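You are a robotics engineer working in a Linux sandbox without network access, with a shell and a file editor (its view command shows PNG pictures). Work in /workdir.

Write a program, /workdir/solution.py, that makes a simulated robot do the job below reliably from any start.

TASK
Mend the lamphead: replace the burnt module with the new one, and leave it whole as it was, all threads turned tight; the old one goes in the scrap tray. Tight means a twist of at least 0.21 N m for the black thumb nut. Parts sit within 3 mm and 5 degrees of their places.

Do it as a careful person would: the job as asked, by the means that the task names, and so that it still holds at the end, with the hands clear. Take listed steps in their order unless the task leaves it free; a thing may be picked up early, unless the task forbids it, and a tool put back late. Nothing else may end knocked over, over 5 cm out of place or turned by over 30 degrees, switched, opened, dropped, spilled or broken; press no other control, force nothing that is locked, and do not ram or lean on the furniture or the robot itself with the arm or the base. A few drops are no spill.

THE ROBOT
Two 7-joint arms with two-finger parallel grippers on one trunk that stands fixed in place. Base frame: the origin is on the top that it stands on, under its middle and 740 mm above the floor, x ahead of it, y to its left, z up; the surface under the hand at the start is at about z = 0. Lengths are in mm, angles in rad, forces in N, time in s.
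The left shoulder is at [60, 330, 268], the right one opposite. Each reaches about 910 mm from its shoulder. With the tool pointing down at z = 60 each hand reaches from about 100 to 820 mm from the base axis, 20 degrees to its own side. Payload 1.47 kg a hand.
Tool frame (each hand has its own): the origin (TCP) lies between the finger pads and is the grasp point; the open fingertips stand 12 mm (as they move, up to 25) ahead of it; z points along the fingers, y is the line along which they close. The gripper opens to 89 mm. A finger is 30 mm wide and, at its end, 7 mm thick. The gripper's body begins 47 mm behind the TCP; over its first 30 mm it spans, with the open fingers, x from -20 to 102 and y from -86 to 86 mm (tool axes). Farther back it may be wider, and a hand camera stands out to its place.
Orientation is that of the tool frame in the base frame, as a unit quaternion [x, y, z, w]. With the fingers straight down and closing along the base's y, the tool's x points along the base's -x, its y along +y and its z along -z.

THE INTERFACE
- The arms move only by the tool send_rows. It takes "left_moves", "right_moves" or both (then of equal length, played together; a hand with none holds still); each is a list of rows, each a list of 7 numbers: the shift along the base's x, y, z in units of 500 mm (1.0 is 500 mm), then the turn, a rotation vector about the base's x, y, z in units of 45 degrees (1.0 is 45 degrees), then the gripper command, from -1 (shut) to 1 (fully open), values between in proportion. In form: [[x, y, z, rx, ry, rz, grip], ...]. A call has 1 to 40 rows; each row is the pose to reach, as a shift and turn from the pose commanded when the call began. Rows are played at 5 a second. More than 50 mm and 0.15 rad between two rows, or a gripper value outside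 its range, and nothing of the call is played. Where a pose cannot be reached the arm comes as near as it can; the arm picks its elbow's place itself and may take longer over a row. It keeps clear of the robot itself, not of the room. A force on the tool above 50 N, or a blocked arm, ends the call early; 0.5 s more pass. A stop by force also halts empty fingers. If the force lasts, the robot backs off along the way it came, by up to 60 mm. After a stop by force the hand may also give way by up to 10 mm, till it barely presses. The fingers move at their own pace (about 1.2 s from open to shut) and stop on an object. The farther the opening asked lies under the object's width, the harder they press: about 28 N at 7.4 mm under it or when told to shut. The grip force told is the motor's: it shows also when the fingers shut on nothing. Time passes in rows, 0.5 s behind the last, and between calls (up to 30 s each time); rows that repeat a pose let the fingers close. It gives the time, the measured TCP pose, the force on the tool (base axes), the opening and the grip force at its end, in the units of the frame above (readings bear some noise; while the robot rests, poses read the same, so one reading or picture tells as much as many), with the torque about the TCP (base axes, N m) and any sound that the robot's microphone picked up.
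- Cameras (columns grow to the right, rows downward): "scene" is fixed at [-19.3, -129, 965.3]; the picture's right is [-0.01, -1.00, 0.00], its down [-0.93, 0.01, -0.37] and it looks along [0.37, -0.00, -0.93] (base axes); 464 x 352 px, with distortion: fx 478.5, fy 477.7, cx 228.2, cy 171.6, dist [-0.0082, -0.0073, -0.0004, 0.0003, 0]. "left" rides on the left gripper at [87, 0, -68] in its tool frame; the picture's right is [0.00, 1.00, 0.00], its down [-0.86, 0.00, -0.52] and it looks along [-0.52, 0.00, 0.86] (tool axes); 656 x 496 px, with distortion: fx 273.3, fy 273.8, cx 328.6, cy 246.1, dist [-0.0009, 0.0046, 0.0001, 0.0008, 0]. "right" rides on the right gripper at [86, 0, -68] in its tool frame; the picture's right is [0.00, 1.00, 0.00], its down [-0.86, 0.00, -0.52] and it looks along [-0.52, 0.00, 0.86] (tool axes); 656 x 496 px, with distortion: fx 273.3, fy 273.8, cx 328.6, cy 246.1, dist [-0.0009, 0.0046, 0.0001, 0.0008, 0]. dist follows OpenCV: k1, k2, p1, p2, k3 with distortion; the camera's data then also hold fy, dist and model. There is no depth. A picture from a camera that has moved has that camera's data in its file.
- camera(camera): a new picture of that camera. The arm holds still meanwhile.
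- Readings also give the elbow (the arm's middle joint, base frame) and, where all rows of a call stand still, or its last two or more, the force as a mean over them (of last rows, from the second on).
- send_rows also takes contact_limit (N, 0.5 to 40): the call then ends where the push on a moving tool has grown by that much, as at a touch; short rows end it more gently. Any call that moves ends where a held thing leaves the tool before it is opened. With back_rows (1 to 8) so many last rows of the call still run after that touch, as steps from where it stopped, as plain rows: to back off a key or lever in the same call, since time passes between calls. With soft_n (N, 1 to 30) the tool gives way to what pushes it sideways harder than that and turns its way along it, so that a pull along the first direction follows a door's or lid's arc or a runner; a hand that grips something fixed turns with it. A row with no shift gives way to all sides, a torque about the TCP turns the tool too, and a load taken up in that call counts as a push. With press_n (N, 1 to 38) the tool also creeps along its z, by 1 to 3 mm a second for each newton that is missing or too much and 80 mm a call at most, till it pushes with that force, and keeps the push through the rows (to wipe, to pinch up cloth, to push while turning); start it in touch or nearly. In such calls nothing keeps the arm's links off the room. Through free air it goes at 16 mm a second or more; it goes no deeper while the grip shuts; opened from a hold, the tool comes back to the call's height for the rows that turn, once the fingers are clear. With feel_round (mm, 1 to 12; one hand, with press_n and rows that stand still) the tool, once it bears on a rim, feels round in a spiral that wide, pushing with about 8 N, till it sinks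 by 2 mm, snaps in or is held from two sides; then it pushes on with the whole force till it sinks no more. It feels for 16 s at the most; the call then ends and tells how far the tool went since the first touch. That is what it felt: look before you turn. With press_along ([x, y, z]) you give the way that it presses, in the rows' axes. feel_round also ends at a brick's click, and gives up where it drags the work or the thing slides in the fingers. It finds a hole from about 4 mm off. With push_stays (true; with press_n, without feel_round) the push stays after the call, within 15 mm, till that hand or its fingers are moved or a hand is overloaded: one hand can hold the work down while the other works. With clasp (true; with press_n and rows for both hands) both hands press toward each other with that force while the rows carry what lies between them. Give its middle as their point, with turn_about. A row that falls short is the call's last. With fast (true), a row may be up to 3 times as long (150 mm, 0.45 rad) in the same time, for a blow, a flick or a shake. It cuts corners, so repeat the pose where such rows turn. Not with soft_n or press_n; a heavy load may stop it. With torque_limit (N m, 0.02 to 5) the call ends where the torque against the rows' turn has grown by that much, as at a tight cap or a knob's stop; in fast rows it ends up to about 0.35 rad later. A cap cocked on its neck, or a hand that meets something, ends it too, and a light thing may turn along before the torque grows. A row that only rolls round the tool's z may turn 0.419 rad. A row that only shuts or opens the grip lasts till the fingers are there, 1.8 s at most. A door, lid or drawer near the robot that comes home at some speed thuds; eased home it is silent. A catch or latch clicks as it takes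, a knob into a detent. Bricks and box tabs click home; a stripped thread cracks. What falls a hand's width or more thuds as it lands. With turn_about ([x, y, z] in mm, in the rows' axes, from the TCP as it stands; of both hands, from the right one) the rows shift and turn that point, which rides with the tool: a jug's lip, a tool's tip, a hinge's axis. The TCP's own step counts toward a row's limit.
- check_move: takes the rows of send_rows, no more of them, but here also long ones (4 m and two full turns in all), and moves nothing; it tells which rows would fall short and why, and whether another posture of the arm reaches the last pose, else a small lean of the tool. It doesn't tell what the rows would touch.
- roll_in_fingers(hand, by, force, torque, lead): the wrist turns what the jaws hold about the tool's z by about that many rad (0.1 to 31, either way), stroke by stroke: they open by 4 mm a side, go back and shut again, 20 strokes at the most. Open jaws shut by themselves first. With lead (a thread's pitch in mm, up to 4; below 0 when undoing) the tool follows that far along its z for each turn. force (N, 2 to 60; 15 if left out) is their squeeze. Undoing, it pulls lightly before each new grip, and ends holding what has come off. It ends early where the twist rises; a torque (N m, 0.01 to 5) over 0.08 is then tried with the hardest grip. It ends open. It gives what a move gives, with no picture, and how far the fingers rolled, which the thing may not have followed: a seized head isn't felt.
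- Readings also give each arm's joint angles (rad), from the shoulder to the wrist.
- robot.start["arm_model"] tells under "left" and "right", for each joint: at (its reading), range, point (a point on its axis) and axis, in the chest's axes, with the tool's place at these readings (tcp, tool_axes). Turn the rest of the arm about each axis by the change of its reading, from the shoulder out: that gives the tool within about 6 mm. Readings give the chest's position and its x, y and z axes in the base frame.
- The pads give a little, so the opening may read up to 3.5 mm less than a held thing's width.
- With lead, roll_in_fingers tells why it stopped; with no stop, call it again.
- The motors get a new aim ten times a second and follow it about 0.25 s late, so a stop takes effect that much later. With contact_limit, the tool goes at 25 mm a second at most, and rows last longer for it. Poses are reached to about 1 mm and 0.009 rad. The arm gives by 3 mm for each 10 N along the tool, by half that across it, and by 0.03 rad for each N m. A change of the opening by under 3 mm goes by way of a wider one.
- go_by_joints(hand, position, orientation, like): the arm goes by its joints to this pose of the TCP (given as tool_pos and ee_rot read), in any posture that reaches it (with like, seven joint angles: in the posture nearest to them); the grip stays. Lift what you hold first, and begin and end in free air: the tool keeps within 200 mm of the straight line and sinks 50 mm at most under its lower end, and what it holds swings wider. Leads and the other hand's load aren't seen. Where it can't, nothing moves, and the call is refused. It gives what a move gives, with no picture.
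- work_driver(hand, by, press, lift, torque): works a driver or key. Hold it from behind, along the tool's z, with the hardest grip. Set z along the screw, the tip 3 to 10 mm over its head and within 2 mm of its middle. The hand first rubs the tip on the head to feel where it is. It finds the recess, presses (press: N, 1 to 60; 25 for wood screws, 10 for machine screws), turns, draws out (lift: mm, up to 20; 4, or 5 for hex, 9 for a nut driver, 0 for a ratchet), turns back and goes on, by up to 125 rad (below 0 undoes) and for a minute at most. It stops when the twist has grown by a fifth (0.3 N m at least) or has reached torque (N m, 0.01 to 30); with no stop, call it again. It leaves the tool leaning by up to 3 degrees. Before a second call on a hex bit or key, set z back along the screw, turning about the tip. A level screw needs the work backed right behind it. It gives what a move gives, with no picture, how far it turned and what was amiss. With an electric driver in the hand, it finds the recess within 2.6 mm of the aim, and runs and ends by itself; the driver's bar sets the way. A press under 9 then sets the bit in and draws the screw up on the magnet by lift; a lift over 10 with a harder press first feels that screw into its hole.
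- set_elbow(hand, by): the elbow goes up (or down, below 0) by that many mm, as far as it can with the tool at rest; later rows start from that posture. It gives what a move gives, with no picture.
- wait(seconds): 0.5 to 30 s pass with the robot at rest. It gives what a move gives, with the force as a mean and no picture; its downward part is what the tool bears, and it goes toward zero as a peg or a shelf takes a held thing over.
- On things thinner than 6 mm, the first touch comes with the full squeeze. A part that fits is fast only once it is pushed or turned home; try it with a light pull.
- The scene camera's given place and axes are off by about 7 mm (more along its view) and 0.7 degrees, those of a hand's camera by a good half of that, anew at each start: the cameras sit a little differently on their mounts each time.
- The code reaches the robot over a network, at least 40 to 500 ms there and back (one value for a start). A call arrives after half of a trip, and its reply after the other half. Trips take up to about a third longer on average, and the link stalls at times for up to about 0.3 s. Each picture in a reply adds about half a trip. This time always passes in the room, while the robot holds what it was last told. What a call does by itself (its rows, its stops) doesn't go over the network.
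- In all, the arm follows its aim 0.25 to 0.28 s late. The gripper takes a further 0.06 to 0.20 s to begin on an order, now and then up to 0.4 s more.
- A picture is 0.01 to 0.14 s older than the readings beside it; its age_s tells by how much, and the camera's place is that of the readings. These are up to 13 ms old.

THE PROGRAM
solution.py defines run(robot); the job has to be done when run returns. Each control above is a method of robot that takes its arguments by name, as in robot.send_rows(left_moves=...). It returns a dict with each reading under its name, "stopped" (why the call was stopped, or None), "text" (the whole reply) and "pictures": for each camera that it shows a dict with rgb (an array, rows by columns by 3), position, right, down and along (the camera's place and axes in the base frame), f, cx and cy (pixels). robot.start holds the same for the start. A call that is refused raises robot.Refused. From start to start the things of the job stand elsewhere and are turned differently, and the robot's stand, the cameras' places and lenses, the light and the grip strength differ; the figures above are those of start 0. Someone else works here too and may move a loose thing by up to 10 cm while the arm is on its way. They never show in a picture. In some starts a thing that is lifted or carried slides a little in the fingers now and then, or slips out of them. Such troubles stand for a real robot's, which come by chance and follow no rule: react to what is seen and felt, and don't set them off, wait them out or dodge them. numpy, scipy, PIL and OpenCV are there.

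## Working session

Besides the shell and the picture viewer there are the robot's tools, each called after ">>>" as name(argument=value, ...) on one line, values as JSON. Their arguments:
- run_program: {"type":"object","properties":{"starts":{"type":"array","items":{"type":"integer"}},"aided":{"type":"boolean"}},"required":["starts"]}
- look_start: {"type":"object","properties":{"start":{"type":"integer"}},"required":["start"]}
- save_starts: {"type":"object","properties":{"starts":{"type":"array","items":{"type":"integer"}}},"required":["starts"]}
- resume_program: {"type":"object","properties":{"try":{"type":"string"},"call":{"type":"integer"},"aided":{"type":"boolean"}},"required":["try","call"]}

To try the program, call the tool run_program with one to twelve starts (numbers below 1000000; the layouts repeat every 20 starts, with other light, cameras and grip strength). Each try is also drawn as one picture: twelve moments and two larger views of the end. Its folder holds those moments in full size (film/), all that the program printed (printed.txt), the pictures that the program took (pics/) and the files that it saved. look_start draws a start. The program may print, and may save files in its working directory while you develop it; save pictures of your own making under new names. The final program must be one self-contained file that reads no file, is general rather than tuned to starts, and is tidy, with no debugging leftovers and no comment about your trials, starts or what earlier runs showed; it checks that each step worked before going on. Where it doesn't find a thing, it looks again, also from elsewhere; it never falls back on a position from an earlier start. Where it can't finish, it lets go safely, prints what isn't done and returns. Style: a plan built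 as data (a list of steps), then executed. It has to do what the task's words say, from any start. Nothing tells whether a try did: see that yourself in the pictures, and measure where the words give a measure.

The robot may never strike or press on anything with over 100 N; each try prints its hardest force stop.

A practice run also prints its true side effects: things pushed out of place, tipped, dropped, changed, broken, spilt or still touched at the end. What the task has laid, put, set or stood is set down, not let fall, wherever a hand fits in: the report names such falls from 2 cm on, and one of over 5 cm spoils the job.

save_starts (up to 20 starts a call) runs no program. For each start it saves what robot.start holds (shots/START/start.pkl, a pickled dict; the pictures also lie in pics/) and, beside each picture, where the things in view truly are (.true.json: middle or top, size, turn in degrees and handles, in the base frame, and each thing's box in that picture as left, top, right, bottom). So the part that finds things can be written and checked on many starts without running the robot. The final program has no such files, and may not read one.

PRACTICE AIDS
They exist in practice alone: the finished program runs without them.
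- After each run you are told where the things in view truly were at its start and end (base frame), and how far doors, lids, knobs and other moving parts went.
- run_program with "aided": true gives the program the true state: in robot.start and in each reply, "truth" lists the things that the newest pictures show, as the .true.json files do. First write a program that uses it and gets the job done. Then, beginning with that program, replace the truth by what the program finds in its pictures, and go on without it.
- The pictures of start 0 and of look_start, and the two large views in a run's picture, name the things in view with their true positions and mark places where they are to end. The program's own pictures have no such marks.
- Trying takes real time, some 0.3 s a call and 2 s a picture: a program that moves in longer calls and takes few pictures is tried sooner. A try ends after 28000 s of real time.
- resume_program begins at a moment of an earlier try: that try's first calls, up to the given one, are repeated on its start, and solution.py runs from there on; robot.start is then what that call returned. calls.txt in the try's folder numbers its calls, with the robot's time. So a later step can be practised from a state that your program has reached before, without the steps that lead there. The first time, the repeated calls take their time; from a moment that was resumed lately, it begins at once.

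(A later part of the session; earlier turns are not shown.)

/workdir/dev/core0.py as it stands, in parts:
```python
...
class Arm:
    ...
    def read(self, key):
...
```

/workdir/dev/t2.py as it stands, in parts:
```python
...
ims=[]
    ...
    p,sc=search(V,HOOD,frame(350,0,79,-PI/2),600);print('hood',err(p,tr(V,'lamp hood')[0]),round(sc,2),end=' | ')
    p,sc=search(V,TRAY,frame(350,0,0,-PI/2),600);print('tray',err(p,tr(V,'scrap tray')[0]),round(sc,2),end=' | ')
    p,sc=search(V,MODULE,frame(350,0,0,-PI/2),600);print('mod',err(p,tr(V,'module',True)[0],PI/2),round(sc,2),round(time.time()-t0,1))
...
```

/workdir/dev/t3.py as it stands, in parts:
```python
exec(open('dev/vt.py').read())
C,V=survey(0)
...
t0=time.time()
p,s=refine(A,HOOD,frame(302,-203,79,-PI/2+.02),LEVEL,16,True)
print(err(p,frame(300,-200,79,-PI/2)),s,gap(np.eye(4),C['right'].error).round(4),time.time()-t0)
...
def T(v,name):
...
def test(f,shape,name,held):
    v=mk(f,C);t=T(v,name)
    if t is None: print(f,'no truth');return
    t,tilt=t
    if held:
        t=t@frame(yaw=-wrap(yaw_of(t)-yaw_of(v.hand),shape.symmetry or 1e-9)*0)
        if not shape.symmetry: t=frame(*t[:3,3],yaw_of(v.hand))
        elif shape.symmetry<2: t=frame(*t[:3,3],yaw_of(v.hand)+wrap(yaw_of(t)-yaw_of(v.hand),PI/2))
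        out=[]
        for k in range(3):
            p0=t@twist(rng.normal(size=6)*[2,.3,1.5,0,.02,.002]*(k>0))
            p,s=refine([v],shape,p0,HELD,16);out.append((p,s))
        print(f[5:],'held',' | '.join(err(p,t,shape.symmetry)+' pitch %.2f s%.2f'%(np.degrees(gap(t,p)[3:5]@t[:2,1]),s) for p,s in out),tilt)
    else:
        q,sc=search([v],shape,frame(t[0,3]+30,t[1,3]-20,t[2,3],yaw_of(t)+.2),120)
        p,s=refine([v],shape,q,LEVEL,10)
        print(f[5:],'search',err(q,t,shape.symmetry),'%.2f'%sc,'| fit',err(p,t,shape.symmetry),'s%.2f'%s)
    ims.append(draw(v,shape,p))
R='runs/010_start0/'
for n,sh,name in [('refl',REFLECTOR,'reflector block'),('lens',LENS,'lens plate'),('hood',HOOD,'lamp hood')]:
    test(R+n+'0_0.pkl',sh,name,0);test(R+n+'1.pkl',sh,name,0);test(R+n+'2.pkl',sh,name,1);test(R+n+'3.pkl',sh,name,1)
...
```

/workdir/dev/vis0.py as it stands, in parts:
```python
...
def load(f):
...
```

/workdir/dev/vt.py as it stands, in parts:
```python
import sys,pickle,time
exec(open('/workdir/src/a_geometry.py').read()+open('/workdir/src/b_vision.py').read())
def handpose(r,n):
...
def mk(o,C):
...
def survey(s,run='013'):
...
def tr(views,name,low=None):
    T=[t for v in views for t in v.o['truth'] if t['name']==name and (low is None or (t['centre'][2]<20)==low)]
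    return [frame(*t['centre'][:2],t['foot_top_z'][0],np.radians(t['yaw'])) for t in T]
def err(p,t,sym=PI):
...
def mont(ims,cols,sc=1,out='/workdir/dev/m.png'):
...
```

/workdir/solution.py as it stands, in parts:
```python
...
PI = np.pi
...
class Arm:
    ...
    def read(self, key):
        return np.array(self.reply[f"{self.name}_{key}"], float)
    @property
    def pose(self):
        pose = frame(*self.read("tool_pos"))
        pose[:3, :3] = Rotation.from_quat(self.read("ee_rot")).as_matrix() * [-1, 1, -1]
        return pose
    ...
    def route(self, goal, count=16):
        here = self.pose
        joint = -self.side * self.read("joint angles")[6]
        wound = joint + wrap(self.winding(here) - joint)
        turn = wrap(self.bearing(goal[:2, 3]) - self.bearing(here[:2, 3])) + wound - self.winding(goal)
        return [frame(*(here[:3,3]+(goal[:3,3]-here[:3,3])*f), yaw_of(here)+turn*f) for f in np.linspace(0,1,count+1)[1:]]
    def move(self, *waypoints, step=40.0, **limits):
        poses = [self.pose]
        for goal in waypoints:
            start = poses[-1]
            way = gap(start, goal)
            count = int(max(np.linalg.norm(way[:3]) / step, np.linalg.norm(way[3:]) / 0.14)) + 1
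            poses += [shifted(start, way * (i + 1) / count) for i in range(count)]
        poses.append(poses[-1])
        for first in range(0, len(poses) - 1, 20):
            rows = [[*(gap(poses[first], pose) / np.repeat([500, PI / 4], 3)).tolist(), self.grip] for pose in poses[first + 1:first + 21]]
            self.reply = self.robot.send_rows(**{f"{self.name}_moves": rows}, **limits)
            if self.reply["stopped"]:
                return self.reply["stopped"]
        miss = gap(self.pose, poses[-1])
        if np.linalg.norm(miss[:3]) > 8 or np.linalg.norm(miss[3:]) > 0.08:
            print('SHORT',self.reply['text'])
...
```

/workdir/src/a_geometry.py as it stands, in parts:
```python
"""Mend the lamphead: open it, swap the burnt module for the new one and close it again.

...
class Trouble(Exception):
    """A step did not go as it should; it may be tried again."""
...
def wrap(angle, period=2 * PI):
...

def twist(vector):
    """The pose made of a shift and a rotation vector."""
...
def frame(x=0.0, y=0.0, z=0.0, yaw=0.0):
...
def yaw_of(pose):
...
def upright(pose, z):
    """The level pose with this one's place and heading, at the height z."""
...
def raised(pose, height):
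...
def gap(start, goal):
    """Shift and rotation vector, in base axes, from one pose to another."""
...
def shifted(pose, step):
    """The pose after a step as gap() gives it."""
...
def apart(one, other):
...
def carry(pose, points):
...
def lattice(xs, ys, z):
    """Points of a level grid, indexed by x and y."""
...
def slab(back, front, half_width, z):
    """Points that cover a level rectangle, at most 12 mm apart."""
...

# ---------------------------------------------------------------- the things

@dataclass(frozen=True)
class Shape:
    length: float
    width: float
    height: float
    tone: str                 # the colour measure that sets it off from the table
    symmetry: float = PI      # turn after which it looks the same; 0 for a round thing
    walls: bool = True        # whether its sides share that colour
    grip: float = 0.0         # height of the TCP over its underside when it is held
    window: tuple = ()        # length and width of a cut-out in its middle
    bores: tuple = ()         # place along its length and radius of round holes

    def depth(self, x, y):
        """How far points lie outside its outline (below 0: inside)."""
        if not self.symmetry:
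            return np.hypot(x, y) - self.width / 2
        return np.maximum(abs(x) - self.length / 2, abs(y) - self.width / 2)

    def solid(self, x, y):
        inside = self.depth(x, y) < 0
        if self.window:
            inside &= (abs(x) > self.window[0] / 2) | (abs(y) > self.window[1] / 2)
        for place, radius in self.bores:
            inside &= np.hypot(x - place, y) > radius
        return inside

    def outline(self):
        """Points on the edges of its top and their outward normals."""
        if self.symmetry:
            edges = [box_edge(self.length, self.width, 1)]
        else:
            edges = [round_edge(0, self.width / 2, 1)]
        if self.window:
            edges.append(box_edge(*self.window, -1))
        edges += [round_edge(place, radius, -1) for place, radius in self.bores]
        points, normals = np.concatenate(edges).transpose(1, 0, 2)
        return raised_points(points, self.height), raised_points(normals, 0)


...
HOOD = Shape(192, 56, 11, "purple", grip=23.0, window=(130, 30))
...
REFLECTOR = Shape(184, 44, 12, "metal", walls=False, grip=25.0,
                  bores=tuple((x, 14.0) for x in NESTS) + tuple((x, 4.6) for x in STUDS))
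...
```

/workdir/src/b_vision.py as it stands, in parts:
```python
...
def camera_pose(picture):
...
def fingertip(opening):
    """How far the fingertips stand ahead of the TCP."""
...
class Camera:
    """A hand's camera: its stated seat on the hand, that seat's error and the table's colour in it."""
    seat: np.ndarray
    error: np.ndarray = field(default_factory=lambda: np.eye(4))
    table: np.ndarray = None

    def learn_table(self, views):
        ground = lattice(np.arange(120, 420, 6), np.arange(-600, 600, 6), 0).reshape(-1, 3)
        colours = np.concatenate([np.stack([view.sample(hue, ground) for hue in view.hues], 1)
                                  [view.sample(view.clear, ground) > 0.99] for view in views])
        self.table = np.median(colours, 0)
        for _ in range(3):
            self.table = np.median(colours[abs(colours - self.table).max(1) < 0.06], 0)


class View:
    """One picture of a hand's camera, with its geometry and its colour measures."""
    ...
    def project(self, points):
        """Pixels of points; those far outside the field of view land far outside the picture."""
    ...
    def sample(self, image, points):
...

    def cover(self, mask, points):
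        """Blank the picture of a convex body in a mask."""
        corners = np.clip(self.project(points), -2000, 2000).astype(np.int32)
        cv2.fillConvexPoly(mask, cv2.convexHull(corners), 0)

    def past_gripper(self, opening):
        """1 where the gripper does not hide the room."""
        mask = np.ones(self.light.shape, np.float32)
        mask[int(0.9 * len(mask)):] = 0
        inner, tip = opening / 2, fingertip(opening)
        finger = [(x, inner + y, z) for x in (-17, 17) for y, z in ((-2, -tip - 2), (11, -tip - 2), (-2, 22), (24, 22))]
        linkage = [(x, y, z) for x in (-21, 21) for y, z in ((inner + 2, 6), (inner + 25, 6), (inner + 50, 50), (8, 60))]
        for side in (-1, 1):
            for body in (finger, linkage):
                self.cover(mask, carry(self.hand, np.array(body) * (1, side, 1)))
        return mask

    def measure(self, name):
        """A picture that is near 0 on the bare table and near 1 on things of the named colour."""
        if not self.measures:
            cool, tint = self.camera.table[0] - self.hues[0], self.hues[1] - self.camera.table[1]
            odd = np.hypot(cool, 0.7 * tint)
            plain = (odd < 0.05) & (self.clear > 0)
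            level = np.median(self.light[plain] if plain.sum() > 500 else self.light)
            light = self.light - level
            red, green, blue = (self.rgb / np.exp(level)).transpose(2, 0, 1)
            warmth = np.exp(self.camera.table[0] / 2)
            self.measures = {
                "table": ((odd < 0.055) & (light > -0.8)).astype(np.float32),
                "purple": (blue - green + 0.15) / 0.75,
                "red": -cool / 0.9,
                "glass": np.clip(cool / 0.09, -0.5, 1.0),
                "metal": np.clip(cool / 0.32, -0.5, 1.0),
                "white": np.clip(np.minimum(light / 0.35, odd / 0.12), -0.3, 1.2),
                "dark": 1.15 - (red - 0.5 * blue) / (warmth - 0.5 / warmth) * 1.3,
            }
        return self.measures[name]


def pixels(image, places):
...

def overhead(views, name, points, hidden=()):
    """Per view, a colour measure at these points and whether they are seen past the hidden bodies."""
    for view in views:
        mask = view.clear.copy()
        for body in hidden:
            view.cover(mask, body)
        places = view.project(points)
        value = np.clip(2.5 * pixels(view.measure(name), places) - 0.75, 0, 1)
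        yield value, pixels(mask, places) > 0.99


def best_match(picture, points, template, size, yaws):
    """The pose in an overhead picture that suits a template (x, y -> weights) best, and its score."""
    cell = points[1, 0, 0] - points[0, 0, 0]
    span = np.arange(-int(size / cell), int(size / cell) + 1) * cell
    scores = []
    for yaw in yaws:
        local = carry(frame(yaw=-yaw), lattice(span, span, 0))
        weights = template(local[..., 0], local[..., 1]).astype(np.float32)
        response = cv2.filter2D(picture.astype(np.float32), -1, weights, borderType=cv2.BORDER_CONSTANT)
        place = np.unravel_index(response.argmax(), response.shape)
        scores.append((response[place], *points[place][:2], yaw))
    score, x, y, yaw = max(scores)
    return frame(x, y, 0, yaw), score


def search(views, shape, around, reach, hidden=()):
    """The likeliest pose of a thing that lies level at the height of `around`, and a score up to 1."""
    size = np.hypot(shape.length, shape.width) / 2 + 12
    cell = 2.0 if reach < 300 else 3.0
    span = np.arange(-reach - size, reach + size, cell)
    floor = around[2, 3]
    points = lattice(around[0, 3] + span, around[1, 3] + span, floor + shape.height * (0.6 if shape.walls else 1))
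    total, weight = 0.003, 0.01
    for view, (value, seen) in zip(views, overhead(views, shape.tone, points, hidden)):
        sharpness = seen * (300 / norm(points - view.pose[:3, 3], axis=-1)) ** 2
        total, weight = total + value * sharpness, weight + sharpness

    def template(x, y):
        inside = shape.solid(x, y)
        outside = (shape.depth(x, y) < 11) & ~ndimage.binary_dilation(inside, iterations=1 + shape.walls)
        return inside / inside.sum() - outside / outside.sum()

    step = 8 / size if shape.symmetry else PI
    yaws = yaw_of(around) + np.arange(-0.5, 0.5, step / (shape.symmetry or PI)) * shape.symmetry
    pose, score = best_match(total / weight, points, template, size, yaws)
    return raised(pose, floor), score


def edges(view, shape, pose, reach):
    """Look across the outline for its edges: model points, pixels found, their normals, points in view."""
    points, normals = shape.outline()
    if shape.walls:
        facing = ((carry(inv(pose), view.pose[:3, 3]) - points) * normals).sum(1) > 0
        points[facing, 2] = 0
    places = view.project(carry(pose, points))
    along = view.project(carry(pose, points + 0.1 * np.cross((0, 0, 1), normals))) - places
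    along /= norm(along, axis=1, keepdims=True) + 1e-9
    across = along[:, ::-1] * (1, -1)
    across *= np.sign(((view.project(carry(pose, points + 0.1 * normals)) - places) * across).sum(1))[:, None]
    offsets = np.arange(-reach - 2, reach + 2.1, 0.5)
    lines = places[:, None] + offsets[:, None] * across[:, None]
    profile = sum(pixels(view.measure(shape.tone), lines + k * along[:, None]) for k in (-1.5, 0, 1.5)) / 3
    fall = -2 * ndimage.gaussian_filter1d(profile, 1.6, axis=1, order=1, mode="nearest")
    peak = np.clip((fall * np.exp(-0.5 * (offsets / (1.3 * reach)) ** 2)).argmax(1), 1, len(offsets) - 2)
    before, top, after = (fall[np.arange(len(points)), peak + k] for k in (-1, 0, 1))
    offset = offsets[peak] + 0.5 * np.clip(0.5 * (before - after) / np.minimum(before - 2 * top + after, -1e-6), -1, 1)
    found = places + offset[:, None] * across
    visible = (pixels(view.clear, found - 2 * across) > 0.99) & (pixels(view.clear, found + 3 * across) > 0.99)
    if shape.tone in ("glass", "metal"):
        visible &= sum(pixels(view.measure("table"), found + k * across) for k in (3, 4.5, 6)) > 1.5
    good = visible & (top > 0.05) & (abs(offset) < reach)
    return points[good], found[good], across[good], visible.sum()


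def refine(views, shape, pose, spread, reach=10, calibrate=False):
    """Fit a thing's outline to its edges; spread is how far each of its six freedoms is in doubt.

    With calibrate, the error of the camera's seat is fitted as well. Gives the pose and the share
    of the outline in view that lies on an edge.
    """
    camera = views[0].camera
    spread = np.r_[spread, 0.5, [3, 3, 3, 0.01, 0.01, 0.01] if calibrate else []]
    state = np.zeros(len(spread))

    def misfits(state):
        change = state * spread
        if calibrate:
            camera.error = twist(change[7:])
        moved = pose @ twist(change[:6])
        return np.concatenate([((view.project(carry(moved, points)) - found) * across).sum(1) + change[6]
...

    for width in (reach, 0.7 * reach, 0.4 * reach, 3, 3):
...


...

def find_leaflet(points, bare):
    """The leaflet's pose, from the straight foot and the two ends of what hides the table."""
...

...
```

View /workdir/dev/m.png

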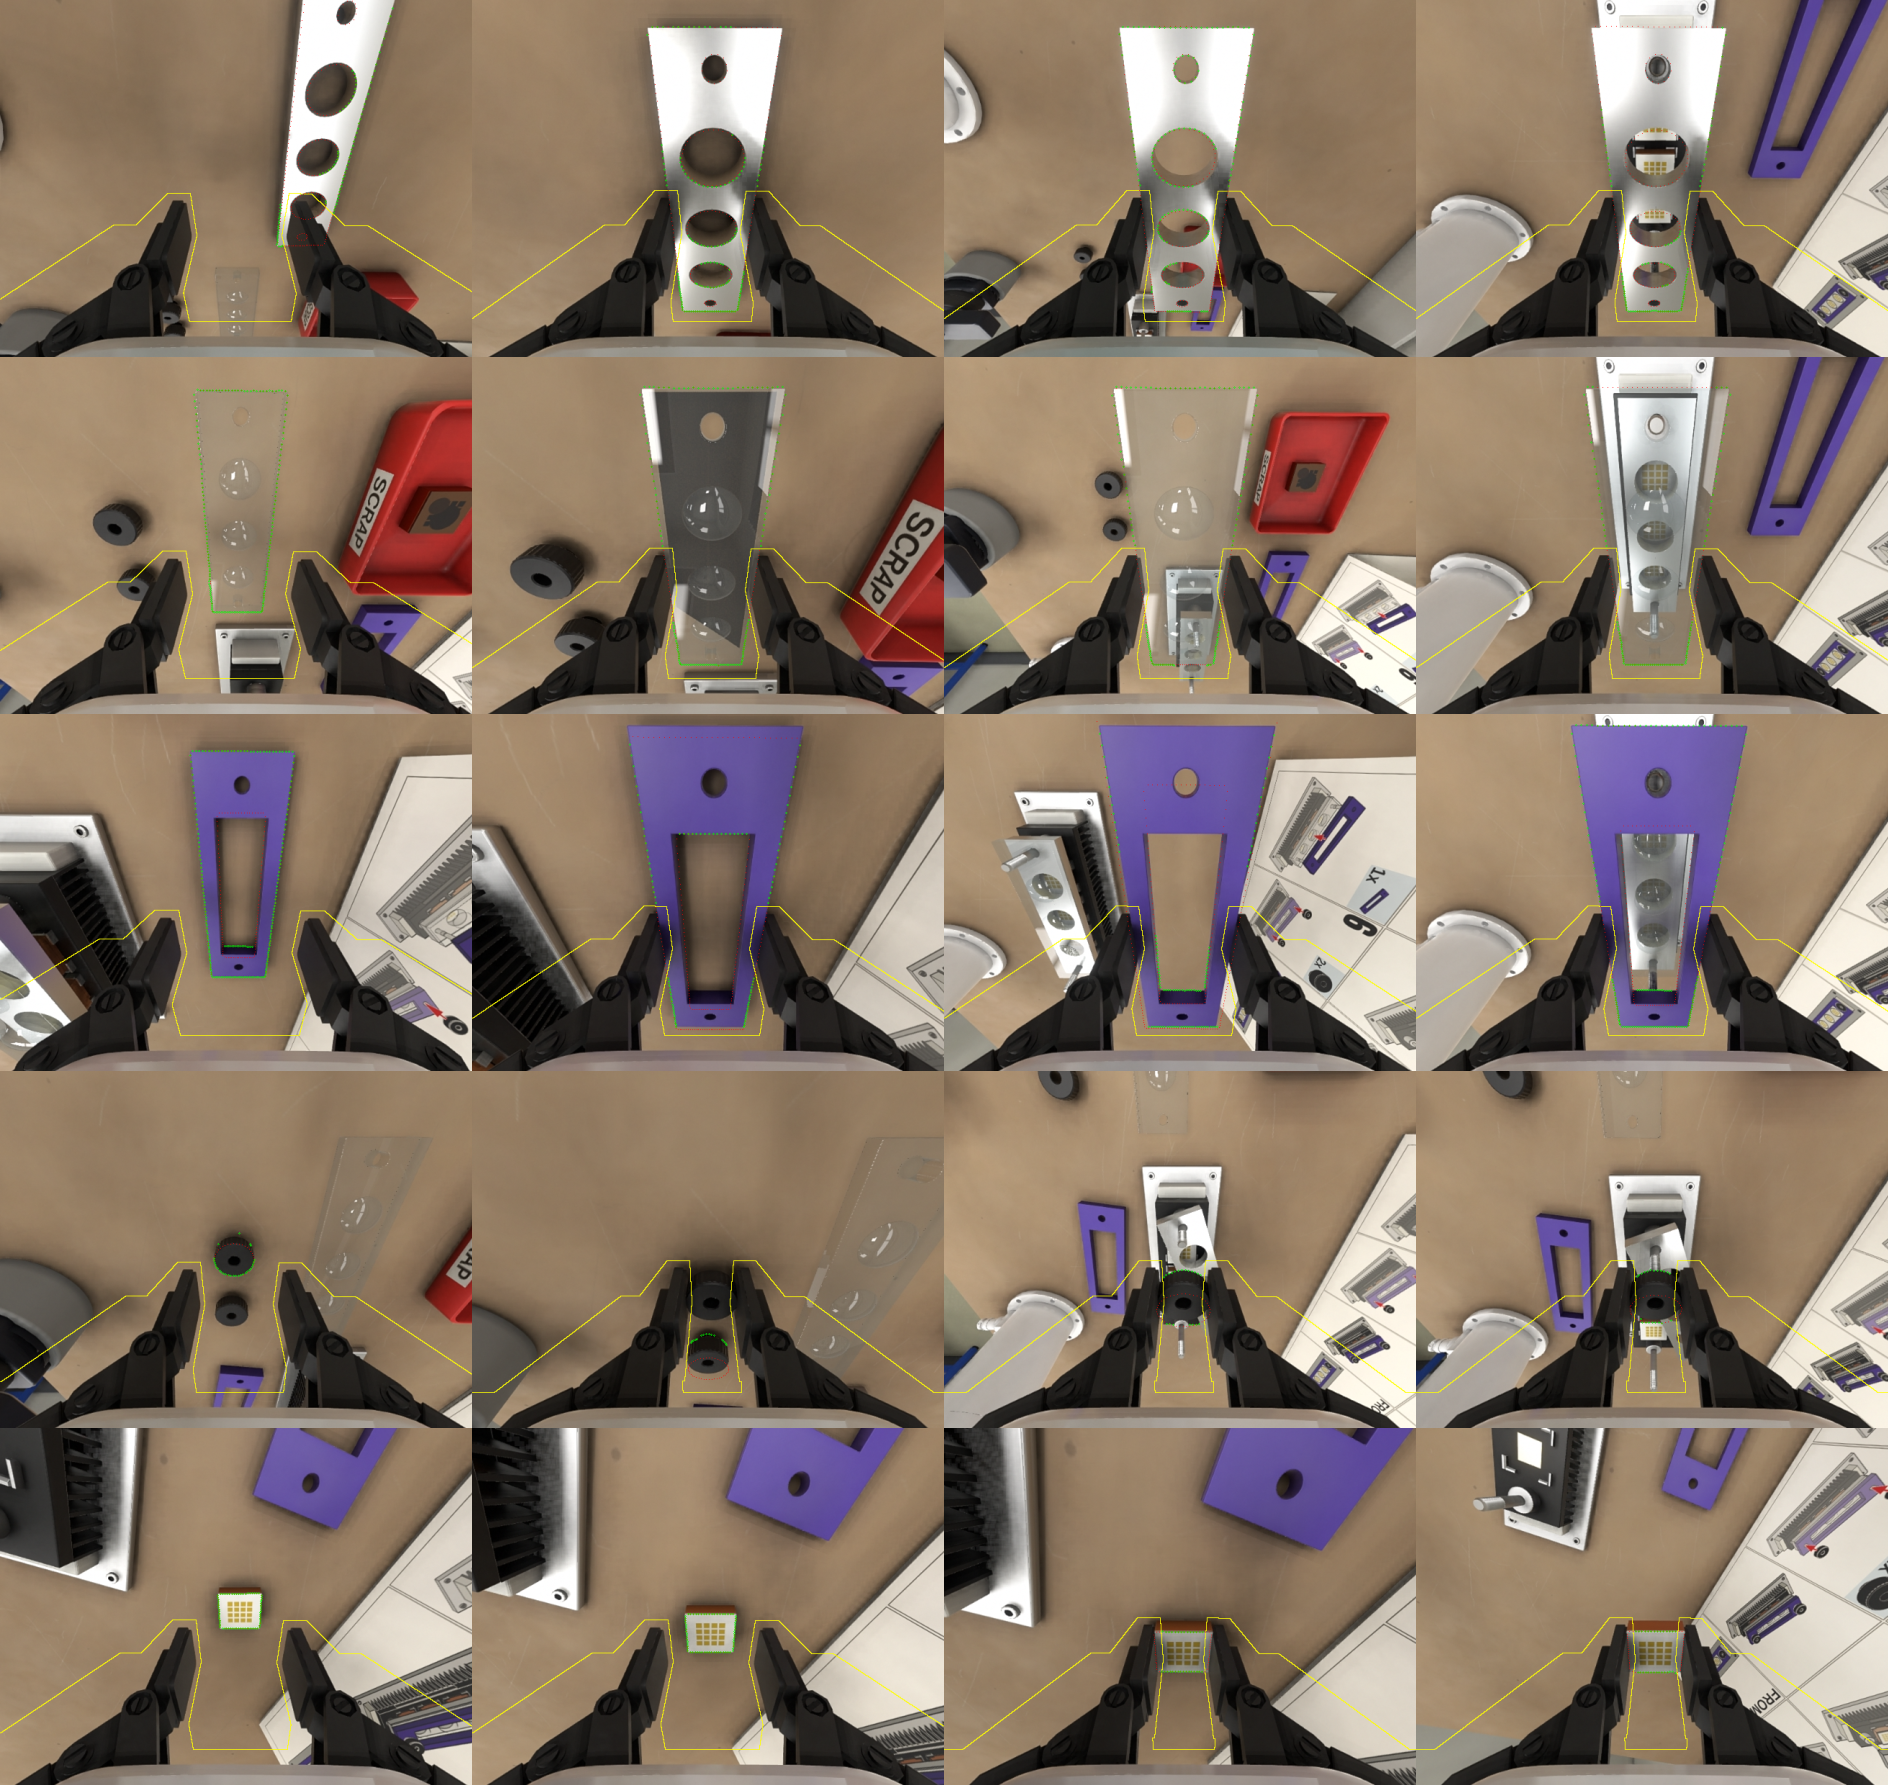

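```bash
cd /workdir; cat > dev/t4.py <<'E'
exec(open('dev/vt.py').read())
C,V=survey(0)
C['right'].error=twist([-1.66,2.55,1.9,-.003,.0025,-.0035])
ims=[]
for f in ['011_start0/nut0_0_0','011_start0/nut0_1','011_start0/nut0_2','011_start0/nut0_3','011_start0/nut1_2','011_start0/nut1_4','011_start0/nut1_6','009_start0/nm3']:
    v=mk('runs/'+f+'.pkl',C);im=v.rgb[200:400,230:430,::-1];im=(255*(im/255)**.55).astype(np.uint8)
    ims.append(cv2.resize(im,None,fx=2.3,fy=2.3,interpolation=cv2.INTER_CUBIC))
mont(ims,4)
# window and bores
import dataclasses
for f,sh,name,z in [('010_start0/hood3',HOOD,'lamp hood',0),('010_start0/hood2',HOOD,'lamp hood',0),('010_start0/hood0_0',HOOD,'lamp hood',0),('010_start0/refl2',REFLECTOR,'reflector block',0),('010_start0/refl1',REFLECTOR,'reflector block',0)]:
    v=mk('runs/'+f+'.pkl',C);t=[t for t in v.o['truth'] if t['name']==name][0];t=frame(*t['centre'][:2],t['foot_top_z'][0],np.radians(t['yaw']))
    s0=dataclasses.replace(sh,window=(),bores=());p,s=refine([v],s0,t,(2,2,.5,.004,.01,.01),6);print(f,err(p,t),s)
    P,F,A,n=edges(v,dataclasses.replace(sh,window=(124,32)) if sh is HOOD else sh,p,9)
    d=((F-v.project(carry(p,P)))*A).sum(1);sc=np.maximum(np.abs(((v.project(carry(p,P+[1,0,0]))-v.project(carry(p,P)))*A).sum(1)),np.abs(((v.project(carry(p,P+[0,1,0]))-v.project(carry(p,P)))*A).sum(1)))
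    if sh is HOOD:
        for nm,k in [('x+',P[:,0]==62),('x-',P[:,0]==-62),('y+',P[:,1]==16),('y-',P[:,1]==-16)]: print('  ',nm,k.sum(),np.median((d/sc)[k]).round(2) if k.any() else '')
    else:
        for x,r in sh.bores:
            k=abs(np.hypot(P[:,0]-x,P[:,1])-r)<.01;print('  ',x,k.sum(),np.median((d/sc)[k]).round(2) if k.any() else '')
E
python3 dev/t4.py
```

```text
010_start0/hood3 0.02 -0.73 -0.09 yaw 0.05 1.0
   x+ 18 -0.65
   x- 18 -0.15
   y+ 37 -1.26
   y- 38 -3.08
010_start0/hood2 0.12 -0.17 -0.50 yaw 0.18 1.0
   x+ 18 -0.52
   x- 18 -0.15
   y+ 40 -1.16
   y- 38 -1.19
010_start0/hood0_0 0.16 -0.69 -0.27 yaw -0.40 1.0
   x+ 18 -0.52
   x- 18 -0.07
   y+ 41 -2.4
   y- 41 -2.06
010_start0/refl2 -0.20 -0.76 0.59 yaw -0.16 0.974025974025974
   -44.0 33 -0.79
   0.0 28 -0.84
   44.0 9 -0.9
   -80.0 13 0.33
   80.0 0 
010_start0/refl1 0.06 -0.44 0.08 yaw -0.20 1.0
   -44.0 24 -0.63
   0.0 21 -0.17
   44.0 24 -0.37
   -80.0 0 
   80.0 0 
```

View /workdir/dev/m.png

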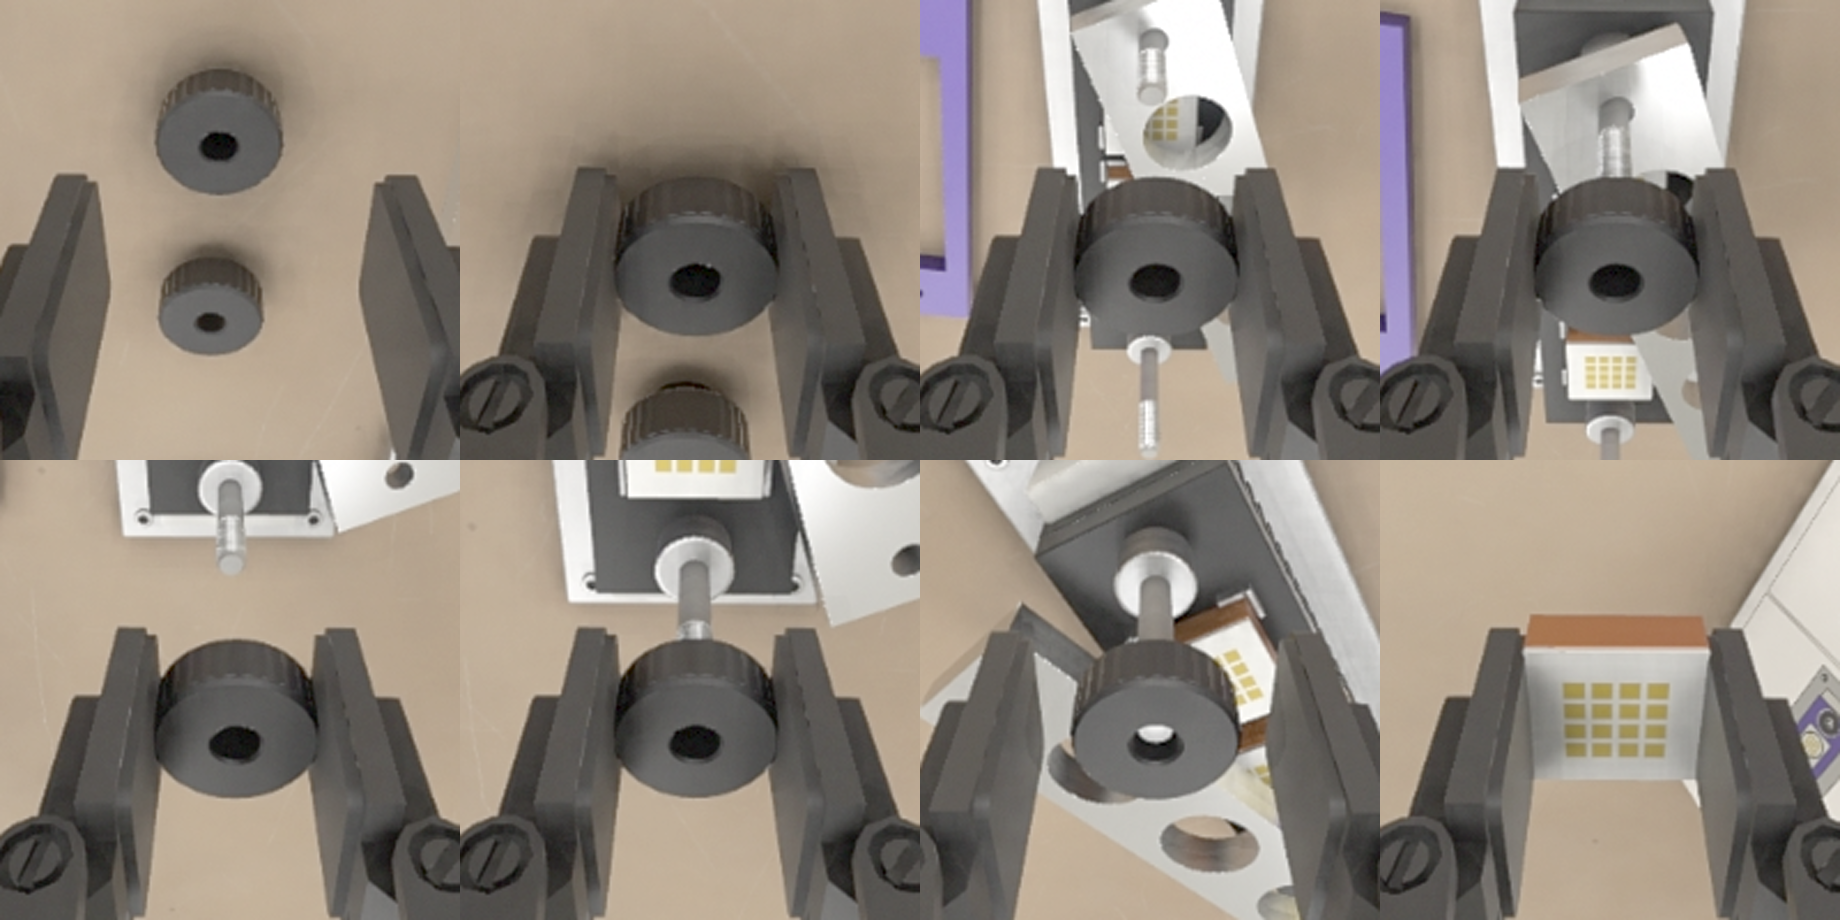

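```bash
cd /workdir; cut -c1-420 runs/011_start0/printed.txt | tail -32; grep -h -i -E "come off|rolled" runs/005_start0/printed.txt | cut -c1-400 | head -5; ls runs/013_start0/pics | head; grep -h -i "feel\|sank\|spiral" runs/009_start0/printed.txt | cut -c1-500 | head -5
```

```text
grasp t1103.8 [191.2, 59.7, 27.8] y-90.0 F[-0.7, -0.3, 0.3] T[-0.02, -0.02, 0.03] op30.0 j7 -0.157
t1110.3 [300.1, -120.2, 138.0] y-90.1 F[-0.1, -0.1, -0.8] T[-0.01, 0.04, 0.0] op30.0 j7 -0.925 {'name': 'black thumb nut', 'centre': [300.0, -120.0, 119.0], 'size': [30.0, 30.0, 18.0], 'yaw': -91.0, 'tilt': 0, 'foot_top_z': [110.0, 128.0]}
(1, 0) t1118.1 [300.8, -120.5, 130.2] y-89.8 F[-1.7, 0.4, 0.4] T[0.0, 0.03, -0.02] op30.0 j7 -0.923
(2, 0) t1125.9 [302.1, -119.9, 131.4] y-89.8 F[-1.0, -0.6, 0.4] T[-0.03, 0.02, 0.0] op30.0 j7 -0.923
(0, 1.5) t1131.3 [300.2, -117.3, 131.7] y-89.8 F[-0.6, 0.1, -0.6] T[0.03, 0.0, -0.01] op30.0 j7 -0.916
(0, -2.5) t1136.0 [300.7, -123.0, 131.8] y-89.7 F[1.1, 0.4, 0.3] T[-0.03, 0.0, -0.04] op30.0 j7 -0.929
(0, 0) t1141.1 [300.0, -120.0, 125.3] y-89.8 F[-0.5, -0.2, 0.3] T[-0.01, 0.05, -0.02] op30.0 j7 -0.922
{'name': 'black thumb nut', 'centre': [300.0, -120.0, 106.0], 'size': [30.0, 30.0, 18.0], 'yaw': -91.0, 'tilt': 0, 'foot_top_z': [97.0, 115.0]}
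t1206.0 [299.7, -120.1, 121.5] y19.7 F[-0.3, 0.5, -0.3] T[0.0, 0.01, -0.05] op44.8 j7 3.06 ['fingers rolled: 20.071', 'strokes: 7']
   [300.0, -120.0, 102.0] -161.0 0
t1268.1 [300.0, -119.8, 119.0] y19.3 F[0.5, -0.1, 0.2] T[0.02, 0.0, -0.01] op44.8 j7 3.06 ['fingers rolled: 15.708', 'strokes: 6']
   [300.0, -120.0, 99.0] 19.0 0
t1292.5 [299.7, -120.2, 118.1] y138.9 F[-0.1, -0.8, -1.3] T[0.01, -0.01, 0.01] op44.8 j7 1.213 ['fingers rolled: 2.007', 'strokes: 3', 'stopped: the twist at the wrist rose to the torque asked for']
   [300.0, -120.0, 99.0] -86.0 0
{'stopped': 'the twist at the wrist rose to the torque asked for', 'time_s': 1292.5, 'stops so far': '1, the hardest at 50 N', 'fingers rolled': 2.007, 'strokes': 3, 'pictures': {}}
again t1305.0 [299.7, -120.1, 117.8] y131.3 F[-0.2, 0.0, -0.8] T[0.02, 0.02, -0.02] op44.2 j7 1.335 ['fingers rolled: 0.017', 'strokes: 2', 'stopped: the twist at the wrist rose to the torque asked for']
   [300.0, -120.0, 99.0] -91.0 0
grasp t1320.8 [189.0, -0.9, 28.2] y-90.0 F[-0.9, 0.7, 0.9] T[-0.02, 0.01, 0.02] op30.0 j7 -0.332
t1327.7 [300.1, -280.2, 138.0] y-89.9 F[0.8, 0.6, 0.6] T[0.04, 0.0, -0.05] op30.0 j7 -1.225 {'name': 'black thumb nut', 'centre': [300.0, -281.0, 119.0], 'size': [30.0, 30.0, 18.0], 'yaw': -91.0, 'tilt': 0, 'foot_top_z': [110.0, 128.0]}
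(0, 0) t1331.9 [300.0, -279.7, 125.4] y-89.8 F[-0.2, -0.4, 0.8] T[0.08, -0.05, 0.0] op30.0 j7 -1.227
{'name': 'black thumb nut', 'centre': [300.0, -280.0, 106.0], 'size': [30.0, 30.0, 18.0], 'yaw': -91.0, 'tilt': 0, 'foot_top_z': [97.0, 115.0]}
t1396.8 [300.2, -280.3, 121.5] y-10.2 F[1.0, -0.3, -0.3] T[0.0, 0.03, -0.02] op44.8 j7 3.009 ['fingers rolled: 20.595', 'strokes: 7']
   [300.0, -280.0, 102.0] 168.0 0
t1458.5 [299.7, -279.8, 118.1] y-10.7 F[-0.4, 0.1, -0.3] T[-0.02, 0.03, 0.02] op44.8 j7 3.033 ['fingers rolled: 15.708', 'strokes: 6']
   [300.0, -280.0, 99.0] -12.0 0
t1482.2 [299.6, -280.3, 117.7] y65.3 F[0.5, -0.1, 0.1] T[-0.01, 0.02, 0.01] op44.8 j7 1.892 ['fingers rolled: 1.484', 'strokes: 3', 'stopped: the twist at the wrist rose to the torque asked for']
   [300.0, -280.0, 99.0] -87.0 0
{'stopped': 'the twist at the wrist rose to the torque asked for', 'time_s': 1482.2, 'stops so far': '1, the hardest at 50 N', 'fingers rolled': 1.484, 'strokes': 3, 'pictures': {}}
again t1494.5 [299.6, -280.3, 117.4] y61.5 F[0.3, -0.1, -0.2] T[0.0, 0.0, 0.0] op44.8 j7 1.95 ['fingers rolled: 0.017', 'strokes: 2', 'stopped: the twist at the wrist rose to the torque asked for']
   [300.0, -280.0, 99.0] -88.0 0
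      ['fingers rolled: -14.835', 'strokes: 6']
      ['fingers rolled: -15.708', 'strokes: 6']
roll_in_fingers t205.0 p[300.7, -279.2, 129.2] yaw 40.13 tilt -0.007 0.008 F[-0.2, 0.7, -0.3] T[0.03, 0.0, -0.01] op 29.9 27.6 j[1.04, -1.0, -0.87, 2.88, -0.78, 1.18, -3.0] STOP it has come off its thread and is still held
      ['fingers rolled: -9.425', 'strokes: 4', 'stopped: it has come off its thread and is still held']
      ['fingers rolled: -14.486', 'strokes: 6']
000_left.json
000_left.png
000_right.json
000_right.png
000_scene.json
000_scene.png
005_left.json
005_left.png
008_right.json
008_right.png
```

```bash
cd /workdir; python3 - <<'E'
import re
a=open('src/a_geometry.py').read()
i=a.index('# ---------------------------------------------------------------- the things')
a=a[:i]+'''# ---------------------------------------------------------------- the things

@dataclass(frozen=True)
class Shape:
    length: float
    width: float
    height: float
    tone: str = ""            # the colour measure that sets it off from its surroundings
    symmetry: float = PI      # turn after which it looks the same; 0 for a round thing
    walls: bool = True        # whether its sides share that colour
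    grip: float = 0.0         # height of the TCP over its underside when it is held
    holes: tuple = ()         # cut-outs: place along its length and shape
    mark: "Shape" = None      # a feature in its middle that shows better than its outline
    slope: float = np.inf     # how steeply it rises from its front edge

    def depth(self, x, y):
        """How far points lie outside its outline (below 0: inside)."""
        if not self.symmetry:
            return np.hypot(x, y) - self.width / 2
        return np.maximum(abs(x) - self.length / 2, abs(y) - self.width / 2)

    def solid(self, x, y):
        return np.all([self.depth(x, y) < 0] + [hole.depth(x - place, y) > 0 for place, hole in self.holes], 0)

    def outline(self):
        """Points on the edge of its top and their outward normals."""
        if not self.symmetry:
            normals = np.array([(np.cos(a), np.sin(a), 0) for a in np.arange(32) * PI / 16])
            return normals * self.width / 2 + (0, 0, self.height), normals
        x, y, z = self.length / 2, self.width / 2, self.height
        along = np.linspace(2 - x, x - 2, max(18, int(x / 1.5)))
        across = np.linspace(1.5 - y, y - 1.5, int(y / 0.85))
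        pairs = [[(a, s * y, z), (0, s, 0)] for a in along for s in (-1, 1)]
        pairs += [[(s * x, a, z), (s, 0, 0)] for a in across for s in (-1, 1)]
        return np.array(pairs).transpose(1, 0, 2)

    def turns(self):
        """The turns about its upright axis that leave it as it is, the smallest first."""
        step = self.symmetry or PI / 6
        return sorted(wrap(np.arange(0, 2 * PI - 0.01, step)), key=abs)


def disc(diameter, height=0, tone="", **more):
    return Shape(diameter, diameter, height, tone, symmetry=0, **more)


STUDS = (-80.0, 80.0)         # places along the lamphead
NESTS = (-44.0, 0.0, 44.0)
STUD_TOP = 104.0
NEST_FLOOR = 45.0
TRAY_FLOOR = 4.0
THREAD_PITCH = 1.25
TIGHT = 0.3                   # N m at the wrist, safely over the 0.21 asked for

NUT = disc(30, 18, "dark", grip=27.5, mark=disc(9.6, 18, "hollow", walls=False))
HOOD = Shape(192, 56, 11, "purple", grip=23.0, holes=((0, Shape(124, 34, 0)),))
LENS = Shape(184, 50, 9, "glass", grip=23.8)
REFLECTOR = Shape(184, 44, 12, "metal", walls=False, grip=25.0, holes=tuple((x, disc(29)) for x in NESTS))
MODULE = Shape(32, 32, 12, "white", symmetry=PI / 2, walls=False, grip=28.0)
BURNT = Shape(32, 32, 12, "dark", symmetry=PI / 2, grip=28.0)
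TRAY = Shape(130, 100, 30, "red")
LEAFLET = Shape(424, 196, 270, slope=2.0)
LAMP_BODY = [(0, Shape(244, 84, 12)), (0, Shape(214, 56, 58))] + [(x, disc(10, STUD_TOP)) for x in STUDS]
ROBOT_BODY = [(frame(60, 330), disc(126, 600)), (frame(60, -330), disc(126, 600)), (frame(), disc(150, 600))]


@dataclass(eq=False)
class Thing:
    name: str
    shape: Shape
    seat: tuple = None        # where it belongs: place along the lamphead and height
    place: str = "lamp"       # "lamp", "hand", "table", "tray" or "lost"
    pose: np.ndarray = None   # where it was last known to be

'''
open('src/a_geometry.py','w').write(a)
b=open('src/b_vision.py').read()
b=b.replace('''    table: np.ndarray = None
''','''    table: np.ndarray = None
    doubt: float = 3.0        # mm by which it may still be off
''')
i=b.index('    def cover(self, mask');j=b.index('    def measure(self')
b=b[:i]+'''    def past_gripper(self, opening):
        """1 where the gripper does not hide the room."""
        mask = np.zeros(self.light.shape, np.float32)
        mask[5:int(0.91 * len(mask)), 5:-5] = 1
        inner, tip = opening / 2, fingertip(opening) + 1.5
        finger = [(inner, -tip), (inner + 9, -tip), (inner, 22), (inner + 25, 22)]
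        linkage = [(inner + 4, 17), (inner + 24, 17), (inner + 44, 50), (8, 62)]
        for side in (-1, 1):
            for section in (finger, linkage):
                corners = np.array([(x, side * y, z) for x in (-16, 16) for y, z in section])
                outline = np.rint(self.project(carry(self.hand, corners))).astype(np.int32)
                cv2.fillConvexPoly(mask, cv2.convexHull(outline), 0)
        return mask

'''+b[j:]
b=b.replace('''                "dark": 1.15''','''                "hollow": -light / 1.2,
                "dark": 1.15''')
i=b.index('def overhead(');j=b.index('def best_match')
b=b[:i]+'''def overhead(view, name, points):
    """A colour measure at these points, from 0 to 1, and whether the view shows them."""
    places = view.project(points)
    return np.clip(2.5 * pixels(view.measure(name), places) - 0.75, 0, 1), pixels(view.clear, places) > 0.99


'''+b[j:]
b=b.replace('''def search(views, shape, around, reach, hidden=()):
    """The likeliest pose of a thing that lies level at the height of `around`, and a score up to 1."""''','''def search(views, shape, around, reach, screened=None):
    """The likeliest pose of a thing that lies level at the height of `around`, and a score up to 1.

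    screened(eye, points) tells which points lie under or behind other things.
    """''')
b=b.replace('''    for view, (value, seen) in zip(views, overhead(views, shape.tone, points, hidden)):
''','''    for view in views:
        value, seen = overhead(view, shape.tone, points)
        if screened:
            seen &= ~screened(view.pose[:3, 3], points)
''')
b=b.replace('''    visible = (pixels(view.clear, found - 2 * across) > 0.99) & (pixels(view.clear, found + 3 * across) > 0.99)
    if shape.tone in ("glass", "metal"):''','''    visible = (pixels(view.clear, found - 2.5 * across) > 0.99) & (pixels(view.clear, places - 2.5 * across) > 0.99)
    if shape.tone in ("glass", "metal"):''')
b=b.replace('''    camera = views[0].camera
''','''    camera, shape = views[0].camera, shape.mark or shape
    error = camera.error
''').replace("camera.error = twist(change[7:])","camera.error = error @ twist(change[7:])")
i=b.index('LEVEL = ');j=b.index('def find_leaflet')
b=b[:i]+'''def refine_level(views, shape, pose, reach=10, calibrate=False):
    """The same for a thing that lies level on a floor of known height."""
    doubt = 0.01 if calibrate else views[0].camera.doubt
    fitted, support = refine(views, shape, pose, (8, 8, doubt, 1e-5, 1e-5, 0.2 if shape.symmetry else 1e-5), reach, calibrate)
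    return upright(fitted, pose[2, 3]), support


'''+b[j:]
open('src/b_vision.py','w').write(b)
E
cat > src/c_arm.py <<'E'

# ---------------------------------------------------------------- moving

def gripper_points(opening):
    """Points on the underside of the gripper, its camera and the wrist, in the hand's frame."""
    inner, tip = opening / 2, fingertip(opening)
    profile = ((0, -tip), (8, -tip), (15, 0), (28, 18), (35, 33))
    fingers = [(x, side * (inner + y), z) for x in (-15, 0, 15) for side in (-1, 1) for y, z in profile]
    return np.r_[fingers, slab(-20, 20, inner + 42, 47), slab(-104, -20, 25, 47),
                 slab(-110, 45, 75, 77), slab(-80, 80, 80, 170)]


class Arm:
    def __init__(self, robot, name):
        self.robot, self.name, self.reply = robot, name, robot.start
        self.side = 1 if name == "left" else -1
        self.shoulder = frame(60, 330 * self.side)
        self.parking = frame(330, 600 * self.side, 380, -self.side * PI / 2)
        self.camera = Camera(inv(self.pose) @ camera_pose(robot.start["pictures"][name]))
        self.grip = 1.0
        self.load = None      # the thing that it holds
        self.hold = None      # and that thing's pose in the hand

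    def read(self, key):
        return np.array(self.reply[f"{self.name}_{key}"], float)

    @property
    def pose(self):
        pose = frame(*self.read("tool_pos"))
        pose[:3, :3] = Rotation.from_quat(self.read("ee_rot")).as_matrix() * (-1, 1, -1)
        return pose

    @property
    def opening(self):
        return float(self.read("opening"))

    def look(self):
        return View(self.camera, self.robot.camera(camera=self.name)["pictures"][self.name], self.opening)

    def bearing(self, pose):
        x, y = (pose - self.shoulder)[:2, 3]
        return np.arctan2(y, x)

    def winding(self, pose):
        """How far the wrist is wound at a pose: 0 with the camera away from the shoulder."""
        return wrap(self.bearing(pose) - yaw_of(pose) + PI)

    def wound(self, pose, winding):
        """The upright hand at this place with the wrist wound so far."""
        return frame(*pose[:3, 3], self.bearing(pose) + PI - winding)

    def turn_to(self, goal):
        """The turn about the upright that leads to the goal without passing the wrist's end."""
        here, joint = self.pose, -self.side * self.read("joint angles")[6]
        winding = joint + wrap(self.winding(here) - joint)
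        return wrap(self.bearing(goal) - self.bearing(here)) + winding - self.winding(goal)

    def rows(self, start, poses):
        units = np.repeat([500, PI / 4], 3)
        return {f"{self.name}_moves": [[*(gap(start, pose) / units).tolist(), self.grip] for pose in poses]}

    def can_follow(self, poses):
        try:
            return "fall short" not in self.robot.check_move(**self.rows(self.pose, poses))["text"]
        except self.robot.Refused:
            return False

    def move(self, *waypoints, step=30.0, **limits):
        """Go through the waypoints; gives why the move was stopped, if it was."""
        poses = [self.pose]
        for goal in waypoints:
            start, way = poses[-1], gap(poses[-1], goal)
            count = int(max(norm(way[:3]) / step, norm(way[3:]) / 0.14)) + 1
            poses += [shifted(start, way * (i + 1) / count) for i in range(count)]
        poses.append(poses[-1])
        for first in range(0, len(poses) - 1, 21):
            self.reply = self.robot.send_rows(**self.rows(poses[first], poses[first + 1:first + 22]), **limits)
            self.check_load()
            if self.reply["stopped"]:
                return self.reply["stopped"]
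            miss = gap(self.pose, poses[first:first + 22][-1])
            if norm(miss[:3]) > 10 or norm(miss[3:]) > 0.1:
                raise Trouble(f"the {self.name} hand fell short of its goal")
        return None

    def go(self, *waypoints, **manner):
        """A move through free air."""
        stopped = self.move(*waypoints, **manner)
        if stopped:
            raise Trouble(f"the {self.name} hand was stopped: {stopped}")

    def settle(self, goal, tolerance=0.35):
        """Go to a pose close by, and correct until the readings agree with it."""
        for gain in (1.0, 0.8, 0.8, 0.7, 0.7, 0.6):
            miss = gap(self.pose, goal)
            if norm(miss * (1, 1, 0.4, 30, 60, 90)) < tolerance * 1.4:
                return
            self.go(shifted(self.pose, miss * gain), step=12)

    def feel_to(self, goal, limit, step=4.0):
        """Move slowly toward a pose; tells whether a touch ended the move."""
        return bool(self.move(goal, step=step, contact_limit=limit))

    def lift(self, height):
        """Draw the hand straight up, easing past whatever rubs."""
        top = self.pose[2, 3] + height
        for _ in range(4):
            if not self.feel_to(raised(self.pose, top - self.pose[2, 3]), 14, step=5):
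                return
        raise Trouble(f"the {self.name} hand is caught and cannot rise")

    def spread(self, opening):
        """Ask for an opening; the fingers follow during the next move."""
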